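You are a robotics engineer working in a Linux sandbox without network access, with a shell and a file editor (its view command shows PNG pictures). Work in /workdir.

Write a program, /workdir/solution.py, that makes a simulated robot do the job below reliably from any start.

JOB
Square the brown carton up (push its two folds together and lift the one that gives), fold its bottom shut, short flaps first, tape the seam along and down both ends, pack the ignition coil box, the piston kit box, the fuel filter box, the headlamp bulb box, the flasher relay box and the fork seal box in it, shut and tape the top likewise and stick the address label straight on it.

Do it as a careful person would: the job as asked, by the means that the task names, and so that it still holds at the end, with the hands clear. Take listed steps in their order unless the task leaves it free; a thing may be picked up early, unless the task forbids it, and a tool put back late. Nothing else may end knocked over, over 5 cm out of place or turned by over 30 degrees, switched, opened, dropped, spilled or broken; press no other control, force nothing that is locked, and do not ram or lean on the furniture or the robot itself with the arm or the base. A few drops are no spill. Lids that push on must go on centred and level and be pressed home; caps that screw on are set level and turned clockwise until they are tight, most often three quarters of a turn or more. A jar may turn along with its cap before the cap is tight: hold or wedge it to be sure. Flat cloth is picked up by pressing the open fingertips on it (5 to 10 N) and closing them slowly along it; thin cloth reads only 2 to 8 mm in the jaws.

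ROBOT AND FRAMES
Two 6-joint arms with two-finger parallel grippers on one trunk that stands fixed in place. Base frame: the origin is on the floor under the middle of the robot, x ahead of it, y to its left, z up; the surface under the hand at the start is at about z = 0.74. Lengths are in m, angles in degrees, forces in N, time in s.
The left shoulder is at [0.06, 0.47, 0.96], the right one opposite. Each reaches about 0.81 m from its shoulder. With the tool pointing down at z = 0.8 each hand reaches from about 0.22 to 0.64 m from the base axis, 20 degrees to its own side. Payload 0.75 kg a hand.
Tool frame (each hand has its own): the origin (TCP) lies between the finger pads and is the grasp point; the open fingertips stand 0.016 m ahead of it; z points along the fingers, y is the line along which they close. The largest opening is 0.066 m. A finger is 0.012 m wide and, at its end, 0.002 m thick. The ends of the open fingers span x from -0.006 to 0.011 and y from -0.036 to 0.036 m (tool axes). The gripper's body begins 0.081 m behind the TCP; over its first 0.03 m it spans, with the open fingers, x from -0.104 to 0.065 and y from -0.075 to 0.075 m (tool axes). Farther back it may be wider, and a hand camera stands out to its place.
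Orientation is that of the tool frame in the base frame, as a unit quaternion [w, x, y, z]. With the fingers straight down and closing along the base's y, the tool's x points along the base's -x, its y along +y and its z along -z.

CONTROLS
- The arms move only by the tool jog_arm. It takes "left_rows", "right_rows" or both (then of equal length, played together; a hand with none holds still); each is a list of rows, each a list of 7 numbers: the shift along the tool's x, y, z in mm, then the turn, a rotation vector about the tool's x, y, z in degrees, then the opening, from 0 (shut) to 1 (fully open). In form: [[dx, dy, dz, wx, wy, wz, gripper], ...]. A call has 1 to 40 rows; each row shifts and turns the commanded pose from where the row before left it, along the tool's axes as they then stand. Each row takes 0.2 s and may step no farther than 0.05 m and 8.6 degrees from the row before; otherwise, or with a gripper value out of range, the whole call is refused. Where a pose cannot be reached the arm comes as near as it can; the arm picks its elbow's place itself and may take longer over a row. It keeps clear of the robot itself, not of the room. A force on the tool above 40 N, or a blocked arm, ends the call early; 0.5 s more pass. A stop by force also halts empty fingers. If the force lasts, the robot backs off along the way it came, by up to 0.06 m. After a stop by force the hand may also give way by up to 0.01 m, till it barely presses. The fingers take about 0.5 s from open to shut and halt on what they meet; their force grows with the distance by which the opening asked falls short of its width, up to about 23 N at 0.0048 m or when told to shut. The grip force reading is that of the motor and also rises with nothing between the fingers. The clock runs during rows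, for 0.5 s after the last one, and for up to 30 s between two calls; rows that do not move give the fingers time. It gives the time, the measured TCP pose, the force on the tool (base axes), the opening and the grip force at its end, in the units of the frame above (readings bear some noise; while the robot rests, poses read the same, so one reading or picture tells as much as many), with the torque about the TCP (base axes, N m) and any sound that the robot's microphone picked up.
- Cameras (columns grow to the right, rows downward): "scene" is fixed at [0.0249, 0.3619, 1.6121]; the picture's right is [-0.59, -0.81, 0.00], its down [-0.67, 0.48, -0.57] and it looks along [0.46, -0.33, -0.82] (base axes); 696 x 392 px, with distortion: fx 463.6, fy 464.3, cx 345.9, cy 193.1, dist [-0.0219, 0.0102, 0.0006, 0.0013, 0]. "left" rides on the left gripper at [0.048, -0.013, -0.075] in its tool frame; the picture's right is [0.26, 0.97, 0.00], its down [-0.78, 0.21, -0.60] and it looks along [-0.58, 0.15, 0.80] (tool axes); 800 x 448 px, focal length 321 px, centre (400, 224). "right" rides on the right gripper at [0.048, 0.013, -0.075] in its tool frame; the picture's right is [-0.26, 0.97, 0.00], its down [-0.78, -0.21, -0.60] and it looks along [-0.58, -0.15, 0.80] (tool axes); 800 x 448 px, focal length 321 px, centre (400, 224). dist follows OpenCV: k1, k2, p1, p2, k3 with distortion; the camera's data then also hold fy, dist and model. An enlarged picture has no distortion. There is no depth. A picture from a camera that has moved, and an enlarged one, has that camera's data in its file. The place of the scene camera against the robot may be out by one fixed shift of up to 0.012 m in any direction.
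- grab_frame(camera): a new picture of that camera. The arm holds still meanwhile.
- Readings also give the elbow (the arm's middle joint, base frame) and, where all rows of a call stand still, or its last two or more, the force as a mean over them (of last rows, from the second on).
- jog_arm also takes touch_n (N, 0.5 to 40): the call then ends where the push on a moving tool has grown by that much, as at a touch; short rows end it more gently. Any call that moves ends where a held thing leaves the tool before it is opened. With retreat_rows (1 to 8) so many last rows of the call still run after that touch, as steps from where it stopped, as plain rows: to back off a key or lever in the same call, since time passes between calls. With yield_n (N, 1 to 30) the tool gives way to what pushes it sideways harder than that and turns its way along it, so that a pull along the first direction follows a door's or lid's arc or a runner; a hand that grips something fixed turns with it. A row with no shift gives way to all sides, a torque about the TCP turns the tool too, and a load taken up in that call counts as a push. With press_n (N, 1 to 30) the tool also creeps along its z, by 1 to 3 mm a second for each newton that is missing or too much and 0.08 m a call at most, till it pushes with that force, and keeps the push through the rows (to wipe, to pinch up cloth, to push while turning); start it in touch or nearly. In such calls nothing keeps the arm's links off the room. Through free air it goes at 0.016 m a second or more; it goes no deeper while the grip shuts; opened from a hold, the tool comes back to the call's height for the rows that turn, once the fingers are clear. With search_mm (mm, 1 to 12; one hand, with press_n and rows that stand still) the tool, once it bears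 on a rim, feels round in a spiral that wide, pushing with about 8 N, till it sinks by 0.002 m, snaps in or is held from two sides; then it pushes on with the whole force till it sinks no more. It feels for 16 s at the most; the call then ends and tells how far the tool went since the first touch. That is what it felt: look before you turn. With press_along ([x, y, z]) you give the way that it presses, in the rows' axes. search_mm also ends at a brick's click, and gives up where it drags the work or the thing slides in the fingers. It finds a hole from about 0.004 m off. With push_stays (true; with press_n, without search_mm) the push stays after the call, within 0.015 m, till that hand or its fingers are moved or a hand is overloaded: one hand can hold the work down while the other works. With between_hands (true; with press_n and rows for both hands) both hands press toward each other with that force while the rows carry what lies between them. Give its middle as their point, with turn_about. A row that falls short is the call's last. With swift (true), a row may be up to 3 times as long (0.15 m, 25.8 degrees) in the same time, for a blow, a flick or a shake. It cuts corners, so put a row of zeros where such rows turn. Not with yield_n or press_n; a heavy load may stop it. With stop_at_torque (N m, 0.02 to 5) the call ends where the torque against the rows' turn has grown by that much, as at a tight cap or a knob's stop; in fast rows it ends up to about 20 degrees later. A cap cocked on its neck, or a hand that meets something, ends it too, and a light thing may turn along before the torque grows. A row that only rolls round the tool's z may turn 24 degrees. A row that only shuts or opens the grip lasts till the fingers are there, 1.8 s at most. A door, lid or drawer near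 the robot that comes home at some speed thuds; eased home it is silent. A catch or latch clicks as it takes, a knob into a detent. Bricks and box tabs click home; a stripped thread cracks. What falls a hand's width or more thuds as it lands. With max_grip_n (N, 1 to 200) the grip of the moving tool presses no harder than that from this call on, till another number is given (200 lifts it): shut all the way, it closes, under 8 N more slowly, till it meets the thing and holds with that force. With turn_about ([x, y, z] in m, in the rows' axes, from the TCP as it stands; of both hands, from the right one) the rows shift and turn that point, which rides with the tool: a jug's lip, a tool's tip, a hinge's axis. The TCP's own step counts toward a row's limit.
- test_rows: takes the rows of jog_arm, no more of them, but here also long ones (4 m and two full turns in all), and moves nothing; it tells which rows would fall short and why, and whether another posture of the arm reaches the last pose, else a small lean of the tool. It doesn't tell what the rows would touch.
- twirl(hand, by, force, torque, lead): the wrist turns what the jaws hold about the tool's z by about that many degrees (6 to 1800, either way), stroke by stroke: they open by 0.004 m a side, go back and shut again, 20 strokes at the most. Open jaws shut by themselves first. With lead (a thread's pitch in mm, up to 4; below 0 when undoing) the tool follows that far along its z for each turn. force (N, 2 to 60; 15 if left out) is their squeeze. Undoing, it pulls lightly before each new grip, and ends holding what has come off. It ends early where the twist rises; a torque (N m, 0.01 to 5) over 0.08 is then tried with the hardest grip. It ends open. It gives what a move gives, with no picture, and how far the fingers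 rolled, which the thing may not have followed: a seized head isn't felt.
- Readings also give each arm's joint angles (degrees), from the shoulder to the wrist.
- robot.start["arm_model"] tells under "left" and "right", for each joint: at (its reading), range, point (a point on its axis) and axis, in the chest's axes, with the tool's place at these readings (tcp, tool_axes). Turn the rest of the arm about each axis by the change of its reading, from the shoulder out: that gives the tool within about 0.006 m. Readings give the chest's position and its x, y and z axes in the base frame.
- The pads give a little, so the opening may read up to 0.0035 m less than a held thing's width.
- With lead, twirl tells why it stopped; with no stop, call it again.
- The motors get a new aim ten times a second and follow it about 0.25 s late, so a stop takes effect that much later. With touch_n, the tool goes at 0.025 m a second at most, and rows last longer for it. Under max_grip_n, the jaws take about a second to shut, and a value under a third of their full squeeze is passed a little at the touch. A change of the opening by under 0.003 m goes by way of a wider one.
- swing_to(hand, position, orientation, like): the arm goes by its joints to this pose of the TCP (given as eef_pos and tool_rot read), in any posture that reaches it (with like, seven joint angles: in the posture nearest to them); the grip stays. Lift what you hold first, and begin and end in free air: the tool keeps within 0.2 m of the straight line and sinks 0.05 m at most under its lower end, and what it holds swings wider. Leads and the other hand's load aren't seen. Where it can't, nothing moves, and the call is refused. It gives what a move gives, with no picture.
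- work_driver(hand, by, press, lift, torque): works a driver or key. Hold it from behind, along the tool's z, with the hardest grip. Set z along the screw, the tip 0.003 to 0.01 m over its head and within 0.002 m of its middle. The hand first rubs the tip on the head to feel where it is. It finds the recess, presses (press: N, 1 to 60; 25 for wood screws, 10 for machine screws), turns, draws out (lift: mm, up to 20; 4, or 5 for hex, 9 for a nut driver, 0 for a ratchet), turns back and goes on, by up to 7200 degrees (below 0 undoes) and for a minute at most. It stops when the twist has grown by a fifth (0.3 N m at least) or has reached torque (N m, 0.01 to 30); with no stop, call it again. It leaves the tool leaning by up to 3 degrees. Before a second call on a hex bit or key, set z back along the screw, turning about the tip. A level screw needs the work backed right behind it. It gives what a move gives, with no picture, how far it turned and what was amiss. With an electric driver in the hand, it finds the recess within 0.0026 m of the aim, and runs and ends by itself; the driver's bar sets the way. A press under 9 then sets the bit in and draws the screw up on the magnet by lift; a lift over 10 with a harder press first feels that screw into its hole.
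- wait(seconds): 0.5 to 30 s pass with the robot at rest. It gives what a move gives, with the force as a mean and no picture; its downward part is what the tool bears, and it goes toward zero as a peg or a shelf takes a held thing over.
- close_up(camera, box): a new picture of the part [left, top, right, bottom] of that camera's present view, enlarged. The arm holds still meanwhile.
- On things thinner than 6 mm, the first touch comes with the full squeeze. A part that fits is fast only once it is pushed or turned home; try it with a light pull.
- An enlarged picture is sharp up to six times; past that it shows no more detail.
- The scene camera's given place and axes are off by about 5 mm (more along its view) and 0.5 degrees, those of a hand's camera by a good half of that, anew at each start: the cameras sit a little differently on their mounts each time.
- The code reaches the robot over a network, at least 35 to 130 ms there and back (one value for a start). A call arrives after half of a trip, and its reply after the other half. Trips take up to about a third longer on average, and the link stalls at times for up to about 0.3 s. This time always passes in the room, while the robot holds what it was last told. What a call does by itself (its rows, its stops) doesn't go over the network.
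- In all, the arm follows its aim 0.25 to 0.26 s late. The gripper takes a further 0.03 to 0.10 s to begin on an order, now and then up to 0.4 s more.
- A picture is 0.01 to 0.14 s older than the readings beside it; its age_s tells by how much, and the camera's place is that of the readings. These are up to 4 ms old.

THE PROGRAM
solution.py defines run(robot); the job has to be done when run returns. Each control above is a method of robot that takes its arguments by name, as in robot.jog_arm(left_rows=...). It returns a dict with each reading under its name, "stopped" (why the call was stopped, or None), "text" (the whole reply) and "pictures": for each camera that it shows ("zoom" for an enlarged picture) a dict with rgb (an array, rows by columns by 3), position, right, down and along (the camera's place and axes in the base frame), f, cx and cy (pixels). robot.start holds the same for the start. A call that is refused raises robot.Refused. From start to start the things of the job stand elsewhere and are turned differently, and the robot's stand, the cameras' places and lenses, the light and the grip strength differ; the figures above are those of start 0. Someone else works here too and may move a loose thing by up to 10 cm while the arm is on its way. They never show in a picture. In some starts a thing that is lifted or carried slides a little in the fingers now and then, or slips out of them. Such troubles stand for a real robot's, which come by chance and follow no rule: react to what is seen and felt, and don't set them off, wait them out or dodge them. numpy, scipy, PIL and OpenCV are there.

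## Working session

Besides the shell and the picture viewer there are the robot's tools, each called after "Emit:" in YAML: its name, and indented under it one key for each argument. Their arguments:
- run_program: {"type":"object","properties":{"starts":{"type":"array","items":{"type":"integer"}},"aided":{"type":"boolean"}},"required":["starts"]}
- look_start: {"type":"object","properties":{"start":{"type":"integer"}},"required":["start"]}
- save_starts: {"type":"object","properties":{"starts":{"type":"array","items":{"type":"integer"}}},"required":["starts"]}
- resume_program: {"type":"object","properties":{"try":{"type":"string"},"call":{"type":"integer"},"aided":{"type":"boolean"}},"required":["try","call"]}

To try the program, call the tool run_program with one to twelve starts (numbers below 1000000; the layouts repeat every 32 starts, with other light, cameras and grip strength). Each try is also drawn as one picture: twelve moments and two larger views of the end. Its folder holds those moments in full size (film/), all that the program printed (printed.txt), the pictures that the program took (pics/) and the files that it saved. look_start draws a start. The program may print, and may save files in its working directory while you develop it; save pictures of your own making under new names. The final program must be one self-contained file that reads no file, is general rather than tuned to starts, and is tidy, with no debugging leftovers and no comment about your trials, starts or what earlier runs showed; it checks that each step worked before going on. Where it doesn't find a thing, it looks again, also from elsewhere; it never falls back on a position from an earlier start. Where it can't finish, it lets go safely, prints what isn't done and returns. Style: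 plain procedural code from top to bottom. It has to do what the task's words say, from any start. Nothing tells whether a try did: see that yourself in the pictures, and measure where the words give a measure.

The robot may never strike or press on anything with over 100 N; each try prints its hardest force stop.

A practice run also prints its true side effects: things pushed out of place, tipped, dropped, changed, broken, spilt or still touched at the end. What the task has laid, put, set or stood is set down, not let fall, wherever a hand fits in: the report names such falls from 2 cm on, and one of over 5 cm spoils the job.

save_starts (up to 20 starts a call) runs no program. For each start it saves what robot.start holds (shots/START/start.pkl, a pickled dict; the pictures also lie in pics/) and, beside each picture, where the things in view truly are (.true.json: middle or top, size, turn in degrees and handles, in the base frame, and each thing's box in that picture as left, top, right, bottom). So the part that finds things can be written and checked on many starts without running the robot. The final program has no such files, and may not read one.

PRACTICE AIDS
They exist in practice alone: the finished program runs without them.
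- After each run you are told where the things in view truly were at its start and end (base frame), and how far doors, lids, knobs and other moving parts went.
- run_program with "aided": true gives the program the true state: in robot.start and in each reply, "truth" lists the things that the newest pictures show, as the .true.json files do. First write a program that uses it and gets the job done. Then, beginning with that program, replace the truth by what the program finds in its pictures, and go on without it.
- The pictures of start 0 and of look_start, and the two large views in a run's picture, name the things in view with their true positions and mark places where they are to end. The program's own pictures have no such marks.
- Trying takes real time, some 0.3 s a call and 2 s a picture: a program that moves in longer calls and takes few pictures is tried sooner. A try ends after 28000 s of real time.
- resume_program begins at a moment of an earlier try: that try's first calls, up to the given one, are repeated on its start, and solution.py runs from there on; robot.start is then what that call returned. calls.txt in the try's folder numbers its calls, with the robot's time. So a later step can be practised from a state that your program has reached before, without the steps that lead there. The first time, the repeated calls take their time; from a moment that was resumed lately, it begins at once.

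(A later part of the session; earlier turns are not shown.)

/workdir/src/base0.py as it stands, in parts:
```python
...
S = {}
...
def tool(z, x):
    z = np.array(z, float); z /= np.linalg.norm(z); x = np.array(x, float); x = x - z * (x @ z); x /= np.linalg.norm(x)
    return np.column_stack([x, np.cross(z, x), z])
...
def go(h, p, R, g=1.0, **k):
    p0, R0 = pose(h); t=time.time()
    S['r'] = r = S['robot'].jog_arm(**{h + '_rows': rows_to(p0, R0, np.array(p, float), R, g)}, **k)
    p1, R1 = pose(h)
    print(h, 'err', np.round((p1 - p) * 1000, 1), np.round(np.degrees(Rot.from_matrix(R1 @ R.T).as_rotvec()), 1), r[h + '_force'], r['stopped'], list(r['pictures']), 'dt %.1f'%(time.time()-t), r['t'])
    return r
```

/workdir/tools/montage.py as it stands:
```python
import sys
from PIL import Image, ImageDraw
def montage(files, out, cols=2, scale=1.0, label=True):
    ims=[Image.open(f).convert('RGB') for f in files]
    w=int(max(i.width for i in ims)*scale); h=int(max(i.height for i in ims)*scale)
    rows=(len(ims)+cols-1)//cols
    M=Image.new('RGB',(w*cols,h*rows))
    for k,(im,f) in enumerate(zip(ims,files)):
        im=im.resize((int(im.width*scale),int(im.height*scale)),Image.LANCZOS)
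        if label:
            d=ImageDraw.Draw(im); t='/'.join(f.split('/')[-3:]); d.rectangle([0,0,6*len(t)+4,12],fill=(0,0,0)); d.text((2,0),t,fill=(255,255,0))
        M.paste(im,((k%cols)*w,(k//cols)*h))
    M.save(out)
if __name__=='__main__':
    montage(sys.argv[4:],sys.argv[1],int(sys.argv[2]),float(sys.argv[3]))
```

View /workdir/view/a.png

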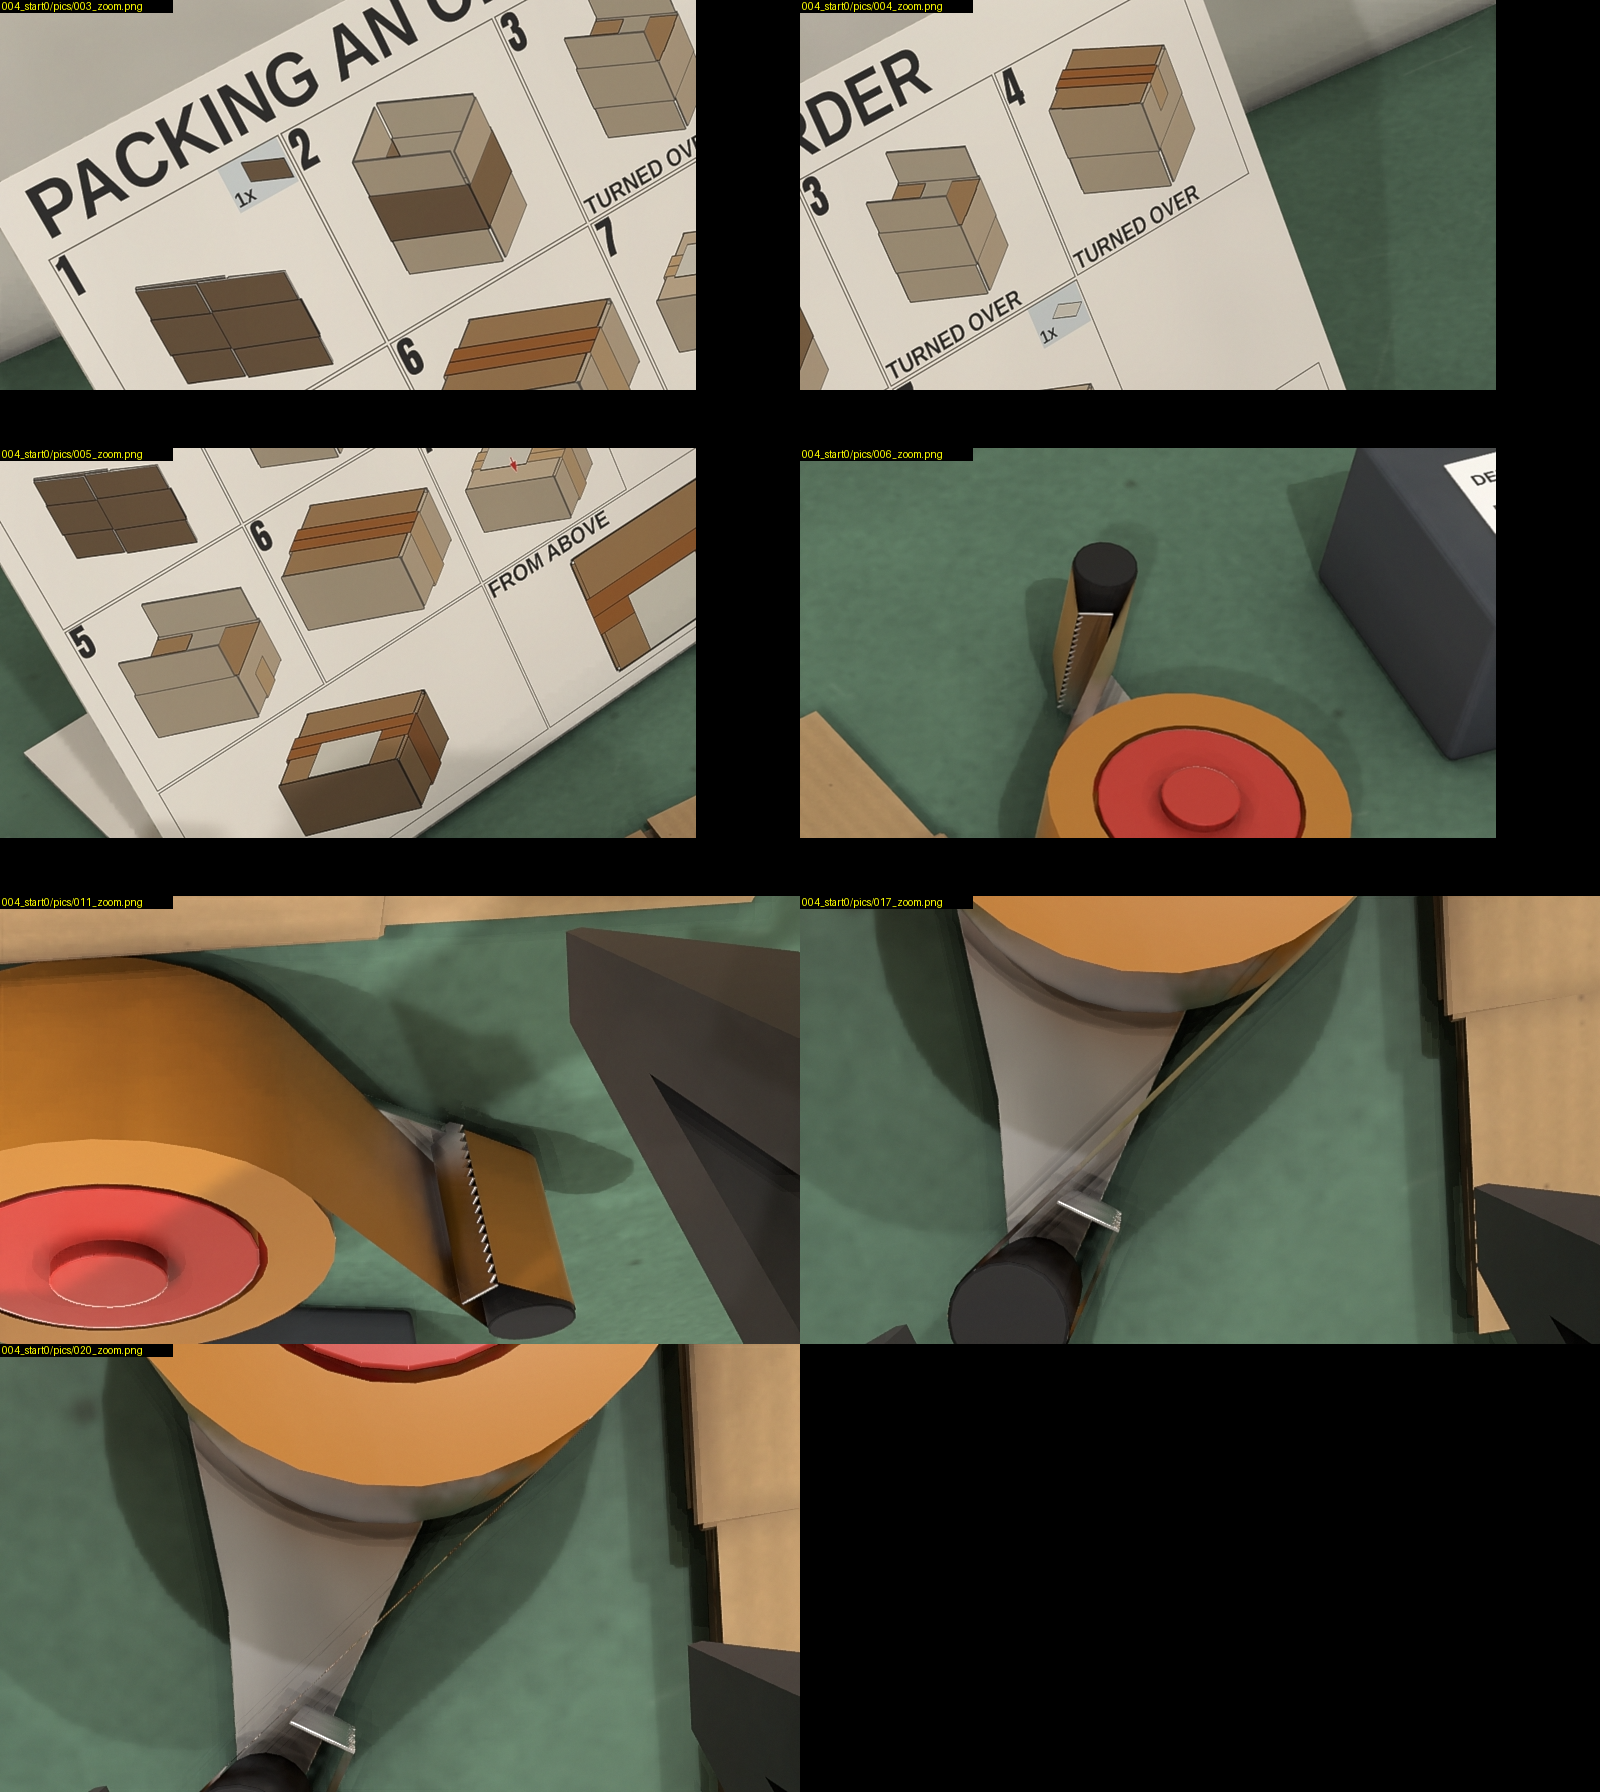

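```bash
cd /workdir; cat > tools/kin0.py <<'E'
import pickle, numpy as np
from scipy.spatial.transform import Rotation as Rot
def fk(m,q):
    R=np.eye(3); t=np.zeros(3)
    for i in range(7):
        if i==2: continue
        a=np.array(m['axis'][i]); a=a/np.linalg.norm(a); p=np.array(m['point'][i])
        Ri=Rot.from_rotvec(a*np.radians(q[i]-m['at'][i])).as_matrix()
        t=t+R@(p-Ri@p); R=R@Ri
    return R@np.array(m['tcp'])+t, R@np.array(m['tool_axes']).T
for s in (0,1,5,16,19):
    st=pickle.load(open(f'/workdir/shots/{s}/start.pkl','rb'))
    print(s, st['chest position'], st['chest axes'], st['pictures']['scene']['position'], st['pictures']['scene']['f'], st['pictures']['scene']['rgb'].shape, st['pictures']['left']['f'], st['pictures']['left'].keys())
    for h in ('left','right'):
        m=st['arm_model'][h]
        for q in ([0,0,0,90,0,0,0],[0,0,0,0,0,0,0],[10,0,0,90,0,0,0],[0,0,0,90,10,20,0],[0,0,0,90,0,0,10]) if s==0 else ([0,0,0,90,0,0,0],):
            p,R=fk(m,q); print('  ',h,q,np.round(p,4),np.round(R.T,3).tolist())
for s in range(20):
    st=pickle.load(open(f'/workdir/shots/{s}/start.pkl','rb')); P=st['pictures']
    print(s,st['chest position'],P['scene']['position'],P['scene']['f'],P['left']['f'],P['right']['f'],st['left_eef_pos'],st['right_eef_pos'])
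E
python3 tools/kin0.py
cat src/base0.py > solution.py; cat >> solution.py <<'E'
def run(robot):
    S['robot'] = robot; S['r'] = robot.start
    D = tool([0,0,-1],[-1,0,0])
    def j(rows, **k):
        S['r']=r=robot.jog_arm(right_rows=rows, **k); print(rows[0], len(rows), r['t'], r['right_eef_pos'], r['right_force'], r['right_grip_width'])
    for i in range(2): j([[0,0,0,0,0,0,1]])
    for i in range(6): j([[2,0,0,0,0,0,1]])
    for i in range(6): j([[-2,0,0,0,0,0,1]])
    j([[0,0,20,0,0,0,1]]*3); j([[0,0,0,0,0,0,1]]*3); j([[0,0,-20,0,0,0,1]]*3); j([[0,0,0,0,0,0,1]]*3)
    r=robot.test_rows(right_rows=[[0,0,10,0,0,0,1]]); print({k:v for k,v in r.items() if k not in('truth',)})
    r=robot.test_rows(right_rows=[[0,0,10,0,0,0,1],[-500,0,0,0,0,0,1]]); print({k:v for k,v in r.items() if k not in('truth',)})
    # the left hand shown to the right camera
    go('left', [0.40,0.12,0.98], D)
    def view(p, along, down):
        C = np.column_stack([[-0.26,0.97,0],[-0.78,-0.21,-0.60],[-0.58,-0.15,0.80]]); u,_,v=np.linalg.svd(C); C=u@v
        a=np.array(along,float); a/=np.linalg.norm(a); d=np.array(down,float); d=d-a*(a@d); d/=np.linalg.norm(d)
        R=np.column_stack([np.cross(d,a),d,a])@C.T
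        return np.array(p)-R@[0.048,0.013,-0.075], R
    go('right', [0.40,-0.25,1.0], D)
    go('right', [0.40,-0.25,1.0], tool([0,0,-1],[0,-1,0]))
    go('right', [0.40,-0.17,0.97], tool([0,1,-0.7],[0,-1,-1]), g=1)
    robot.grab_frame(camera='right')
    go('left', [0.40,0.12,0.98], tool([0,0,-1],[0,1,0]))
    robot.grab_frame(camera='right')
    robot.grab_frame(camera='scene')
    go('left', [0.40,0.12,0.98], tool([0,0,-1],[0,1,0]), g=0)
    robot.grab_frame(camera='right')
E
```

```text
0 [-0.0001, -0.0, 0.9597] [[1.0, 0.0, 0.0], [0.0, 1.0, 0.0], [0.0, 0.0, 1.0]] [0.0249 0.3619 1.6121] 463.6 (392, 696, 3) 321.2 dict_keys(['position', 'right', 'down', 'along', 'f', 'cx', 'cy', 'age_s', 'rgb'])
   left [0, 0, 0, 90, 0, 0, 0] [0.6194 0.47   0.3002] [[0.001, -0.001, -1.0], [-0.0, 1.0, -0.001], [1.0, 0.0, 0.001]]
   left [0, 0, 0, 0, 0, 0, 0] [0.1194 0.47   0.7998] [[1.0, -0.001, 0.001], [0.001, 1.0, -0.0], [-0.001, -0.0, 1.0]]
   left [10, 0, 0, 90, 0, 0, 0] [0.6109 0.3729 0.3002] [[0.001, -0.001, -1.0], [0.174, 0.985, -0.001], [0.985, -0.174, 0.001]]
   left [0, 0, 0, 90, 10, 20, 0] [0.6074 0.4581 0.2329] [[-0.341, -0.164, -0.926], [-0.0, 0.985, -0.174], [0.94, -0.059, -0.336]]
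   left [0, 0, 0, 90, 0, 0, 10] [0.6194 0.47   0.3002] [[0.001, -0.175, -0.985], [-0.0, 0.985, -0.175], [1.0, 0.0, 0.001]]
   right [0, 0, 0, 90, 0, 0, 0] [ 0.6193 -0.4701  0.3   ] [[0.001, 0.001, -1.0], [-0.0, 1.0, 0.001], [1.0, 0.0, 0.001]]
   right [0, 0, 0, 0, 0, 0, 0] [ 0.1195 -0.47    0.7997] [[1.0, 0.001, 0.001], [-0.001, 1.0, -0.0], [-0.001, 0.0, 1.0]]
   right [10, 0, 0, 90, 0, 0, 0] [ 0.6108 -0.3729  0.3   ] [[0.001, 0.001, -1.0], [-0.174, 0.985, 0.001], [0.985, 0.174, 0.001]]
   right [0, 0, 0, 90, 10, 20, 0] [ 0.6073 -0.4582  0.2327] [[-0.341, 0.164, -0.926], [0.0, 0.985, 0.174], [0.94, 0.059, -0.336]]
   right [0, 0, 0, 90, 0, 0, 10] [ 0.6193 -0.4701  0.3   ] [[0.001, 0.174, -0.985], [-0.0, 0.985, 0.174], [1.0, -0.0, 0.001]]
1 [0.0001, -0.0, 0.9599] [[1.0, 0.0, 0.0], [0.0, 1.0, 0.0], [0.0, 0.0, 1.0]] [-0.1349  0.7325  2.2903] 521.2 (392, 696, 3) 321.2 dict_keys(['position', 'right', 'down', 'along', 'f', 'cx', 'cy', 'age_s', 'rgb'])
   left [0, 0, 0, 90, 0, 0, 0] [0.6194 0.47   0.3001] [[0.001, -0.001, -1.0], [0.0, 1.0, -0.001], [1.0, -0.0, 0.001]]
   right [0, 0, 0, 90, 0, 0, 0] [ 0.6194 -0.47    0.3   ] [[0.001, 0.001, -1.0], [-0.0, 1.0, 0.001], [1.0, 0.0, 0.001]]
5 [0.0001, 0.0, 0.9601] [[1.0, 0.0, 0.0], [0.0, 1.0, 0.0], [0.0, 0.0, 1.0]] [-0.2159  0.3872  1.4507] 521.2 (392, 696, 3) 321.2 dict_keys(['position', 'right', 'down', 'along', 'f', 'cx', 'cy', 'age_s', 'rgb'])
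   left [0, 0, 0, 90, 0, 0, 0] [0.6194 0.47   0.3   ] [[0.001, -0.001, -1.0], [-0.0, 1.0, -0.001], [1.0, 0.0, 0.001]]
   right [0, 0, 0, 90, 0, 0, 0] [ 0.6192 -0.47    0.3002] [[0.001, 0.001, -1.0], [0.0, 1.0, 0.001], [1.0, -0.0, 0.001]]
16 [-0.0002, 0.0, 0.9601] [[1.0, 0.0, 0.0], [0.0, 1.0, 0.0], [0.0, 0.0, 1.0]] [-0.023  -0.3327  1.6766] 469.7 (392, 696, 3) 321.2 dict_keys(['position', 'right', 'down', 'along', 'f', 'cx', 'cy', 'age_s', 'rgb'])
   left [0, 0, 0, 90, 0, 0, 0] [0.6193 0.4701 0.3001] [[0.001, -0.001, -1.0], [-0.0, 1.0, -0.001], [1.0, 0.0, 0.001]]
   right [0, 0, 0, 90, 0, 0, 0] [ 0.6193 -0.47    0.3   ] [[0.001, 0.001, -1.0], [0.0, 1.0, 0.001], [1.0, -0.0, 0.001]]
19 [0.0002, -0.0003, 0.9601] [[1.0, 0.0, 0.0], [0.0, 1.0, 0.0], [0.0, 0.0, 1.0]] [0.2055 1.6385 2.3224] 521.2 (392, 696, 3) 321.2 dict_keys(['position', 'right', 'down', 'along', 'f', 'cx', 'cy', 'age_s', 'rgb'])
   left [0, 0, 0, 90, 0, 0, 0] [0.6192 0.47   0.3   ] [[0.001, -0.001, -1.0], [-0.0, 1.0, -0.001], [1.0, 0.0, 0.001]]
   right [0, 0, 0, 90, 0, 0, 0] [ 0.6192 -0.47    0.3001] [[0.001, 0.001, -1.0], [-0.0, 1.0, 0.001], [1.0, 0.0, 0.001]]
0 [-0.0001, -0.0, 0.9597] [0.0249 0.3619 1.6121] 463.6 321.2 321.2 [0.4228, 0.3604, 0.9868] [0.3517, -0.0275, 0.9851]
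1 [0.0001, -0.0, 0.9599] [-0.1349  0.7325  2.2903] 521.2 321.2 321.2 [0.4031, 0.308, 1.0337] [0.2829, -0.0571, 1.0762]
2 [-0.0, 0.0, 0.9598] [0.0946 0.3939 1.6127] 485.7 321.2 321.2 [0.417, 0.3561, 0.9868] [0.2786, -0.0735, 1.0394]
3 [0.0, -0.0001, 0.9601] [-0.1773  0.4442  1.4422] 521.2 321.2 321.2 [0.464, 0.3803, 0.9923] [0.2813, -0.0635, 0.9503]
4 [0.0, 0.0002, 0.9599] [0.0752 0.122  1.8019] 521.2 321.2 321.2 [0.3713, 0.3494, 1.0384] [0.2878, -0.0233, 1.0792]
5 [0.0001, 0.0, 0.9601] [-0.2159  0.3872  1.4507] 521.2 321.2 321.2 [0.4366, 0.3826, 0.9857] [0.2877, -0.0246, 1.0414]
6 [0.0001, -0.0001, 0.96] [0.1134 0.6837 1.3798] 485.3 321.2 321.2 [0.2989, 0.1892, 1.0797] [0.3495, -0.0432, 1.0082]
7 [-0.0001, 0.0, 0.9601] [-0.1689  0.7692  2.2572] 521.2 321.2 321.2 [0.439, 0.2943, 0.9746] [0.2878, -0.0219, 1.0786]
8 [-0.0003, -0.0001, 0.9601] [-0.1625  0.7741  2.2393] 521.2 321.2 321.2 [0.4478, 0.3096, 0.9746] [0.3421, -0.0827, 0.9893]
9 [0.0001, -0.0002, 0.96] [0.11   0.7941 1.8416] 521.2 321.2 321.2 [0.4508, 0.3083, 1.0145] [0.2873, -0.0245, 1.0372]
10 [0.0, 0.0, 0.96] [-0.197   0.8174  2.2596] 521.2 321.2 321.2 [0.3649, 0.3234, 1.0728] [0.2873, -0.025, 1.0512]
11 [0.0001, 0.0, 0.9601] [0.0215 0.8575 2.2824] 521.2 321.2 321.2 [0.4125, 0.4023, 1.0483] [0.2884, -0.007, 1.0409]
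12 [0.0001, 0.0, 0.9601] [-0.154   0.9723  2.0817] 521.2 321.2 321.2 [0.3336, 0.2519, 1.0465] [0.343, -0.0811, 1.0038]
13 [-0.0, 0.0001, 0.9599] [0.1331 0.8335 1.8101] 521.2 321.2 321.2 [0.4355, 0.324, 1.0164] [0.2881, -0.0103, 1.0703]
14 [-0.0, -0.0001, 0.9601] [-0.2205  0.8114  2.1831] 521.2 321.2 321.2 [0.3771, 0.3316, 1.0598] [0.2831, -0.0539, 1.0461]
15 [-0.0001, -0.0001, 0.9599] [0.0335 0.4108 1.6506] 457.0 321.2 321.2 [0.3873, 0.3792, 1.0424] [0.2876, -0.0223, 1.0667]
16 [-0.0002, 0.0, 0.9601] [-0.023  -0.3327  1.6766] 469.7 321.2 321.2 [0.3529, 0.2227, 1.0538] [0.3484, -0.0512, 1.0057]
17 [-0.0001, 0.0001, 0.96] [-0.0202  0.4535  1.6395] 475.3 321.2 321.2 [0.3757, 0.3634, 1.0116] [0.2834, -0.0517, 1.0275]
18 [-0.0, -0.0001, 0.9603] [0.0843 0.3571 1.6729] 466.6 321.2 321.2 [0.3694, 0.2624, 0.9887] [0.2873, -0.0249, 1.0107]
19 [0.0002, -0.0003, 0.9601] [0.2055 1.6385 2.3224] 521.2 321.2 321.2 [0.4249, 0.3466, 0.9755] [0.3515, -0.027, 0.9944]
```

Emit:
run_program:
  starts: [0]

```text
start 0: the program ran to its end; ended at 31 s after 30 calls; force stops 0; side effects: none; picture: runs/005_start0/film.png
truly, at the start (base frame, m): brown carton middle [0.494, 0.052, 0.742], turned -93.0 degrees; ignition coil box middle [0.557, 0.345, 0.764], turned -90.0 degrees; brown carton inside top [0.45, 0.055, 0.818], turned -93.0 degrees; piston kit box middle [0.37, 0.365, 0.765], turned -88.0 degrees; fuel filter box middle [0.462, 0.358, 0.762], turned -95.0 degrees; headlamp bulb box middle [0.458, 0.248, 0.763], turned -89.0 degrees; flasher relay box middle [0.552, 0.235, 0.763], turned -96.0 degrees; fork seal box middle [0.366, 0.259, 0.756], turned -94.0 degrees; address label middle [0.454, -0.464, 0.815], turned -107.0 degrees; brown carton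 back bottom flap middle [0.396, -0.092, 0.751], turned to 0.0 degrees (shut 90.0, open 0.0); order tray middle [0.46, 0.303, 0.746], turned -92.0 degrees; brown carton front bottom flap middle [0.405, 0.057, 0.742], turned to 0.0 degrees (shut 90.0, open 0.0); brown carton left bottom flap middle [0.411, 0.092, 0.748], turned to 0.0 degrees (shut 90.0, open 0.0); new pad pin middle [0.537, 0.508, 0.766], turned 35.0 degrees; brown carton back wall middle [0.485, -0.098, 0.751], turned to 178.0 degrees (shut 90.0, open 0.0); brown carton left wall middle [0.496, 0.087, 0.748], turned to 2.0 degrees (shut 90.0, open 0.0)
truly, at the end (base frame, m): brown carton middle [0.494, 0.052, 0.742], turned -93.0 degrees; ignition coil box middle [0.557, 0.345, 0.764], turned -90.0 degrees; brown carton inside top [0.45, 0.055, 0.818], turned -93.0 degrees; piston kit box middle [0.37, 0.365, 0.765], turned -88.0 degrees; fuel filter box middle [0.462, 0.358, 0.762], turned -95.0 degrees; headlamp bulb box middle [0.458, 0.248, 0.763], turned -89.0 degrees; flasher relay box middle [0.552, 0.235, 0.763], turned -96.0 degrees; fork seal box middle [0.366, 0.259, 0.756], turned -94.0 degrees; address label middle [0.454, -0.464, 0.815], turned -107.0 degrees; brown carton left bottom flap middle [0.411, 0.092, 0.748], turned to 0.0 degrees (shut 90.0, open 0.0); red tape gun middle [0.425, -0.278, 0.769], turned 3.0 degrees; brown carton front bottom flap middle [0.405, 0.057, 0.742], turned to 0.0 degrees (shut 90.0, open 0.0); brown carton left wall middle [0.496, 0.087, 0.748], turned to 2.0 degrees (shut 90.0, open 0.0); brown carton back bottom flap middle [0.396, -0.092, 0.751], turned to 0.0 degrees (shut 90.0, open 0.0); brown carton back wall middle [0.485, -0.098, 0.751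], turned to 178.0 degrees (shut 90.0, open 0.0); brown carton left top flap middle [0.581, 0.082, 0.748], turned to 0.0 degrees (shut 90.0, open 0.0)
truly, parts that move: brown carton back bottom flap turns from 90 (shut) to 0 (open) degrees: 0 at the start, 0 to 0 on the way, 0 at the end; brown carton front bottom flap turns from 90 (shut) to 0 (open) degrees: 0 at the start, 0 to 0 on the way, 0 at the end; brown carton left bottom flap turns from 90 (shut) to 0 (open) degrees: 0 at the start, 0 to 0 on the way, 0 at the end; brown carton back wall turns from 90 (shut) to 0 (open) degrees: 178 at the start, 178 to 178 on the way, 178 at the end; brown carton left wall turns from 90 (shut) to 0 (open) degrees: 2 at the start, 2 to 2 on the way, 2 at the end; brown carton left top flap turns from 90 (shut) to 0 (open) degrees: 0 at the start, 0 to 0 on the way, 0 at the end
[0, 0, 0, 0, 0, 0, 1] 1 0.8 [0.3517, -0.0274, 0.9851] [3.4, 2.6, 1.7] 0.0659
[0, 0, 0, 0, 0, 0, 1] 1 1.6 [0.3517, -0.0274, 0.985] [1.3, 3.4, 1.7] 0.0659
[2, 0, 0, 0, 0, 0, 1] 1 2.4 [0.3511, -0.0267, 0.9834] [3.5, 4.9, 1.5] 0.0659
[2, 0, 0, 0, 0, 0, 1] 1 3.3 [0.3486, -0.0268, 0.9794] [4.6, 7.1, 1.7] 0.0659
[2, 0, 0, 0, 0, 0, 1] 1 4.1 [0.3471, -0.0269, 0.9773] [5.4, 8.2, 1.3] 0.0659
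[2, 0, 0, 0, 0, 0, 1] 1 4.9 [0.3454, -0.0269, 0.9768] [6.1, 8.1, 2.3] 0.0659
[2, 0, 0, 0, 0, 0, 1] 1 5.7 [0.3435, -0.027, 0.9764] [5.3, 7.7, 2.7] 0.0659
[2, 0, 0, 0, 0, 0, 1] 1 6.5 [0.3408, -0.0267, 0.9767] [5.4, 8.7, 1.4] 0.0659
[-2, 0, 0, 0, 0, 0, 1] 1 7.3 [0.3407, -0.0267, 0.9768] [3.4, 6.6, -0.1] 0.0659
[-2, 0, 0, 0, 0, 0, 1] 1 8.2 [0.3421, -0.0269, 0.9782] [-1.7, -2.5, -2.8] 0.0659
[-2, 0, 0, 0, 0, 0, 1] 1 9.0 [0.3431, -0.027, 0.9795] [-2.3, -3.8, -2.5] 0.0659
[-2, 0, 0, 0, 0, 0, 1] 1 9.8 [0.3456, -0.0269, 0.9841] [-2.9, -4.4, -1.5] 0.0659
[-2, 0, 0, 0, 0, 0, 1] 1 10.6 [0.3476, -0.0272, 0.9865] [-3.2, -6.1, -3.0] 0.0659
[-2, 0, 0, 0, 0, 0, 1] 1 11.4 [0.3497, -0.0279, 0.9869] [-4.4, -6.6, -2.3] 0.0659
[0, 0, 20, 0, 0, 0, 1] 3 12.6 [0.3508, -0.0271, 0.9332] [0.8, 1.5, 1.8] 0.0659
[0, 0, 0, 0, 0, 0, 1] 3 13.8 [0.3507, -0.0273, 0.9323] [-0.7, 1.3, 1.6] 0.0659
[0, 0, -20, 0, 0, 0, 1] 3 15.1 [0.3499, -0.0279, 0.9852] [-4.3, -5.3, -2.0] 0.0659
[0, 0, 0, 0, 0, 0, 1] 3 16.5 [0.3499, -0.028, 0.9854] [-3.5, -4.7, -2.4] 0.0659
{'stopped': None, 'text': 'every row is in reach', 'every row is in reach': '', 'pictures': {}}
{'stopped': None, 'text': 'right hand would fall short: row 2 (row 2: the arm is stretched; short by 0.445 m and 0.0 degrees; no clear posture reaches the last pose from here)', 'right hand would fall short': 'row 2 (row 2: the arm is stretched; short by 0.445 m and 0.0 degrees; no clear posture reaches the last pose from here)', 'pictures': {}}
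left err [-1.8  1.2 -0.7] [ 0.3  0.2 -0.3] [-4.0, 3.7, -0.7] None [] dt 1.6 18.7
right err [ 2.5  0.5 -3.7] [-0.2  0.8 -0.3] [5.0, 2.5, 0.3] None [] dt 1.4 20.5
right err [ 0.1  0.3 -0.7] [0.2 0.1 0. ] [4.7, 3.5, 0.7] None [] dt 2.4 23.5
right err [-1.6  0.4  9.8] [ 0.4 -1.5  0.8] [1.2, 0.1, 1.1] None [] dt 2.6 25.6
left err [ 0.7 -0.7  0. ] [ 0.  -0.3  0.3] [-1.8, 2.2, -0.7] None [] dt 2.4 28.8
left err [ 1.2 -0.4 -0.3] [-0.1 -0.2 -0.2] [0.8, -2.5, 1.0] None [] dt 1.0 30.4
```

```bash
cd /workdir; python3 tools/montage.py view/a.png 2 1.0 $(ls runs/005_start0/pics/*.png | grep -v '/000')
```

```text
(no output)
```

View /workdir/view/a.png

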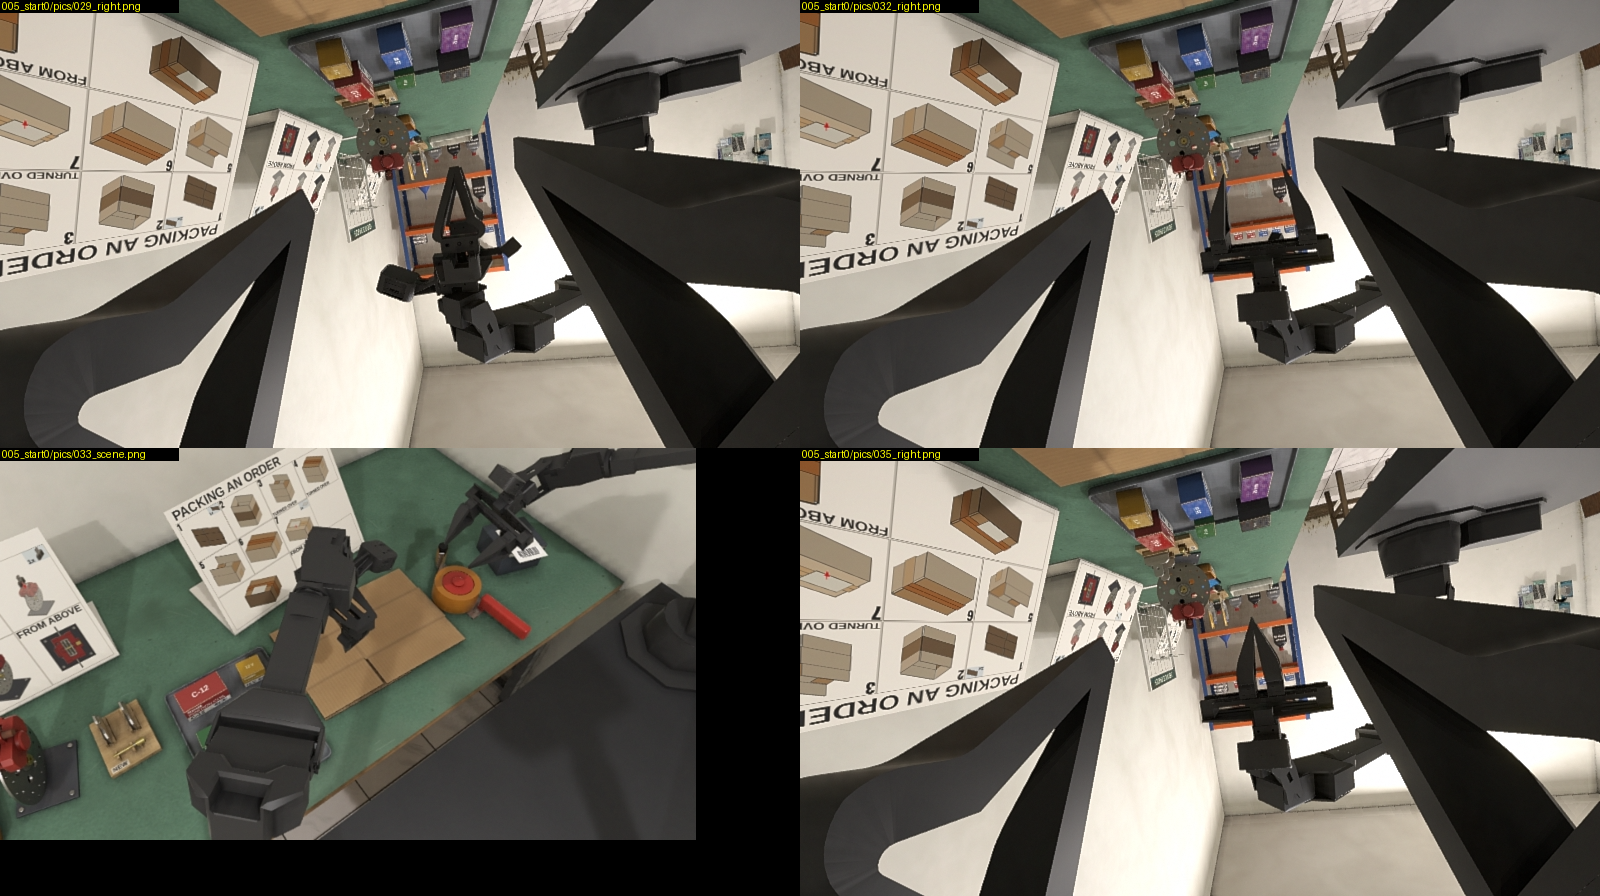

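```bash
cd /workdir; cat > src/kin.py <<'E'
import time, pickle
import numpy as np
import cv2
from scipy.spatial.transform import Rotation as Rot

HANDS = ('left', 'right')
SHOULDER = {'left': np.array([0.06, 0.47, 0.96]), 'right': np.array([0.06, -0.47, 0.96])}
JOINT_SIGN = {'left': np.array([-1, 1, 1, -1, 1, -1]), 'right': np.ones(6)}
JOINT_LOW = np.radians([-175, -104, -88, -175, -105, -175])
JOINT_HIGH = np.radians([175, 70, 88, 175, 126, 175])
UPPER_ARM = np.array([0.05955, 0.0, 0.3])
FOREARM, WRIST_TO_TCP = 0.3, 0.1998
TOOL_AT_ZERO = np.array([[0.0, 0, 1], [0, 1, 0], [-1, 0, 0]])
EX, EY, EZ = np.eye(3)
S = {}

def unit(v):
    v = np.asarray(v, float)
    return v / np.linalg.norm(v)

def rx(a):
    c, s = np.cos(a), np.sin(a)
    return np.array([[1, 0, 0], [0, c, -s], [0, s, c]])

def ry(a):
    c, s = np.cos(a), np.sin(a)
    return np.array([[c, 0, s], [0, 1, 0], [-s, 0, c]])

def rz(a):
    c, s = np.cos(a), np.sin(a)
    return np.array([[c, -s, 0], [s, c, 0], [0, 0, 1]])

def rotvec(v):
    return cv2.Rodrigues(np.asarray(v, float))[0]

def logrot(R):
    return Rot.from_matrix(R).as_rotvec()

def tool(z, x):
    z = unit(z)
    x = unit(np.asarray(x, float) - z * (np.asarray(x, float) @ z))
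    return np.column_stack([x, np.cross(z, x), z])

def chain(hand, q):
    R1 = rz(q[0]); R2 = R1 @ ry(q[1]); R3 = R2 @ ry(q[2]); R4 = R3 @ rx(q[3]); R5 = R4 @ ry(q[4]); R6 = R5 @ rx(q[5])
    shoulder = SHOULDER[hand]
    elbow = shoulder + R2 @ UPPER_ARM
    wrist = elbow + R3[:, 0] * FOREARM
    points = np.array([shoulder, shoulder, elbow, wrist, wrist, wrist])
    axes = np.array([EZ, R1[:, 1], R1[:, 1], R3[:, 0], R4[:, 1], R5[:, 0]])
    return wrist + R5[:, 0] * WRIST_TO_TCP, R6 @ TOOL_AT_ZERO, points, axes

def fk(hand, q):
    return chain(hand, q)[:2]

def jacobian(hand, q):
    p, R, points, axes = chain(hand, q)
    return np.vstack([np.cross(axes, p - points).T, axes.T])

def ik(hand, p, R, near):
    w = p - R[:, 2] * WRIST_TO_TCP - SHOULDER[hand]
    upper = np.linalg.norm(UPPER_ARM)
    r, d = np.hypot(w[0], w[1]), np.linalg.norm(w)
    if d > upper + FOREARM - 0.002:
        return None
    q1 = np.arctan2(w[1], w[0])
    rise = np.arctan2(w[2], r) + np.arccos((upper ** 2 + d * d - FOREARM ** 2) / (2 * upper * d))
    q2 = np.arctan2(UPPER_ARM[2], UPPER_ARM[0]) - rise
    q3 = -np.arctan2(w[2] - upper * np.sin(rise), r - upper * np.cos(rise)) - q2
    M = (rz(q1) @ ry(q2 + q3)).T @ R @ TOOL_AT_ZERO.T
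    options = []
    for s in (1, -1):
        q = np.array([q1, q2, q3, np.arctan2(s * M[1, 0], -s * M[2, 0]), s * np.arccos(np.clip(M[0, 0], -1, 1)), np.arctan2(s * M[0, 1], s * M[0, 2])])
        options.append(near + (q - near + np.pi) % (2 * np.pi) - np.pi)
    return min(options, key=lambda q: np.abs(q - near).sum())

def margin(q):
    return -9.0 if q is None else np.degrees(min((q - JOINT_LOW).min(), (JOINT_HIGH - q).min()))

def quat_mat(q):
    return Rot.from_quat([q[1], q[2], q[3], q[0]]).as_matrix()

def read_joints(hand, reply):
    a = np.array(reply[hand + '_joint angles'], float)[[0, 1, 3, 4, 5, 6]]
    return np.radians(a - [0, 0, 90, 0, 0, 0]) * JOINT_SIGN[hand]
E
cat src/kin.py > solution.py; cat >> solution.py <<'E'
def run(robot):
    rng = np.random.default_rng(1)
    r = robot.start; log = []
    cmd = {h: (np.array(r[h+'_eef_pos']), quat_mat(r[h+'_tool_rot'])) for h in HANDS}
    qc = {h: ik(h, *cmd[h], read_joints(h, r)) for h in HANDS}
    def goq(goals):
        n = 1
        while True:
            rows = {}; ok = True
            for h, q in goals.items():
                p0, R0 = cmd[h]; rr = []
                for i in range(1, n + 1):
                    p, R = fk(h, qc[h] + (q - qc[h]) * i / n)
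                    d, w = R0.T @ (p - p0), np.degrees(logrot(R0.T @ R))
                    ok &= np.linalg.norm(d) < 0.045 and np.linalg.norm(w) < 8.3
                    rr.append([*map(float, d * 1000), *map(float, w), 1.0]); p0, R0 = p, R
                rows[h + '_rows'] = rr
            if ok: break
            n += 1
        r = robot.jog_arm(**rows)
        prev = dict(qc)
        for h, q in goals.items(): qc[h] = q; cmd[h] = fk(h, q)
        log.append(dict(prev=prev, qc=dict(qc), r={k: v for k, v in r.items() if k != 'pictures'}))
        if r['stopped']: print(r['stopped'])
        return r
    park = {h: ik(h, np.array([0.3, SHOULDER[h][1], 1.05]), tool([0,0,-1],[-1,0,0]), qc[h]) for h in HANDS}
    goq(park)
    log[-1]['pic'] = ('scene', robot.grab_frame(camera='scene')['pictures']['scene'])
    for h in HANDS:
        s = np.sign(SHOULDER[h][1])
        k = 0
        while k < 22:
            p = np.array([rng.uniform(0.25, 0.47), s * rng.uniform(-0.1, 0.33), rng.uniform(0.9, 1.08)])
            target = np.array([rng.uniform(0.4, 0.58), rng.uniform(-0.15, 0.3), 0.76])
            z = unit(target - p)
            if z[2] > -0.35: continue
            a = rng.uniform(-1.2, 1.2) + np.arctan2(*(p - SHOULDER[h])[1::-1])
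            R = tool(z, [-np.cos(a), -np.sin(a), -0.5])
            q = ik(h, p, R, park[h])
            if margin(q) < 5 or q[4] < 0.3 or np.abs(q - qc[h]).max() > 1.7: continue
            if min(fk(h, qc[h] + (q - qc[h]) * t)[0][2] for t in np.linspace(0, 1, 10)) < 0.88: continue
            if max(fk(h, qc[h] + (q - qc[h]) * t)[0][0] for t in np.linspace(0, 1, 10)) > 0.52: continue
            goq({h: q}); k += 1
            log[-1]['pic'] = (h, robot.grab_frame(camera=h)['pictures'][h])
        goq({h: park[h]})
    pickle.dump(dict(start=robot.start, log=log), open('cal.pkl', 'wb'))
E
```

```text
(no output)
```

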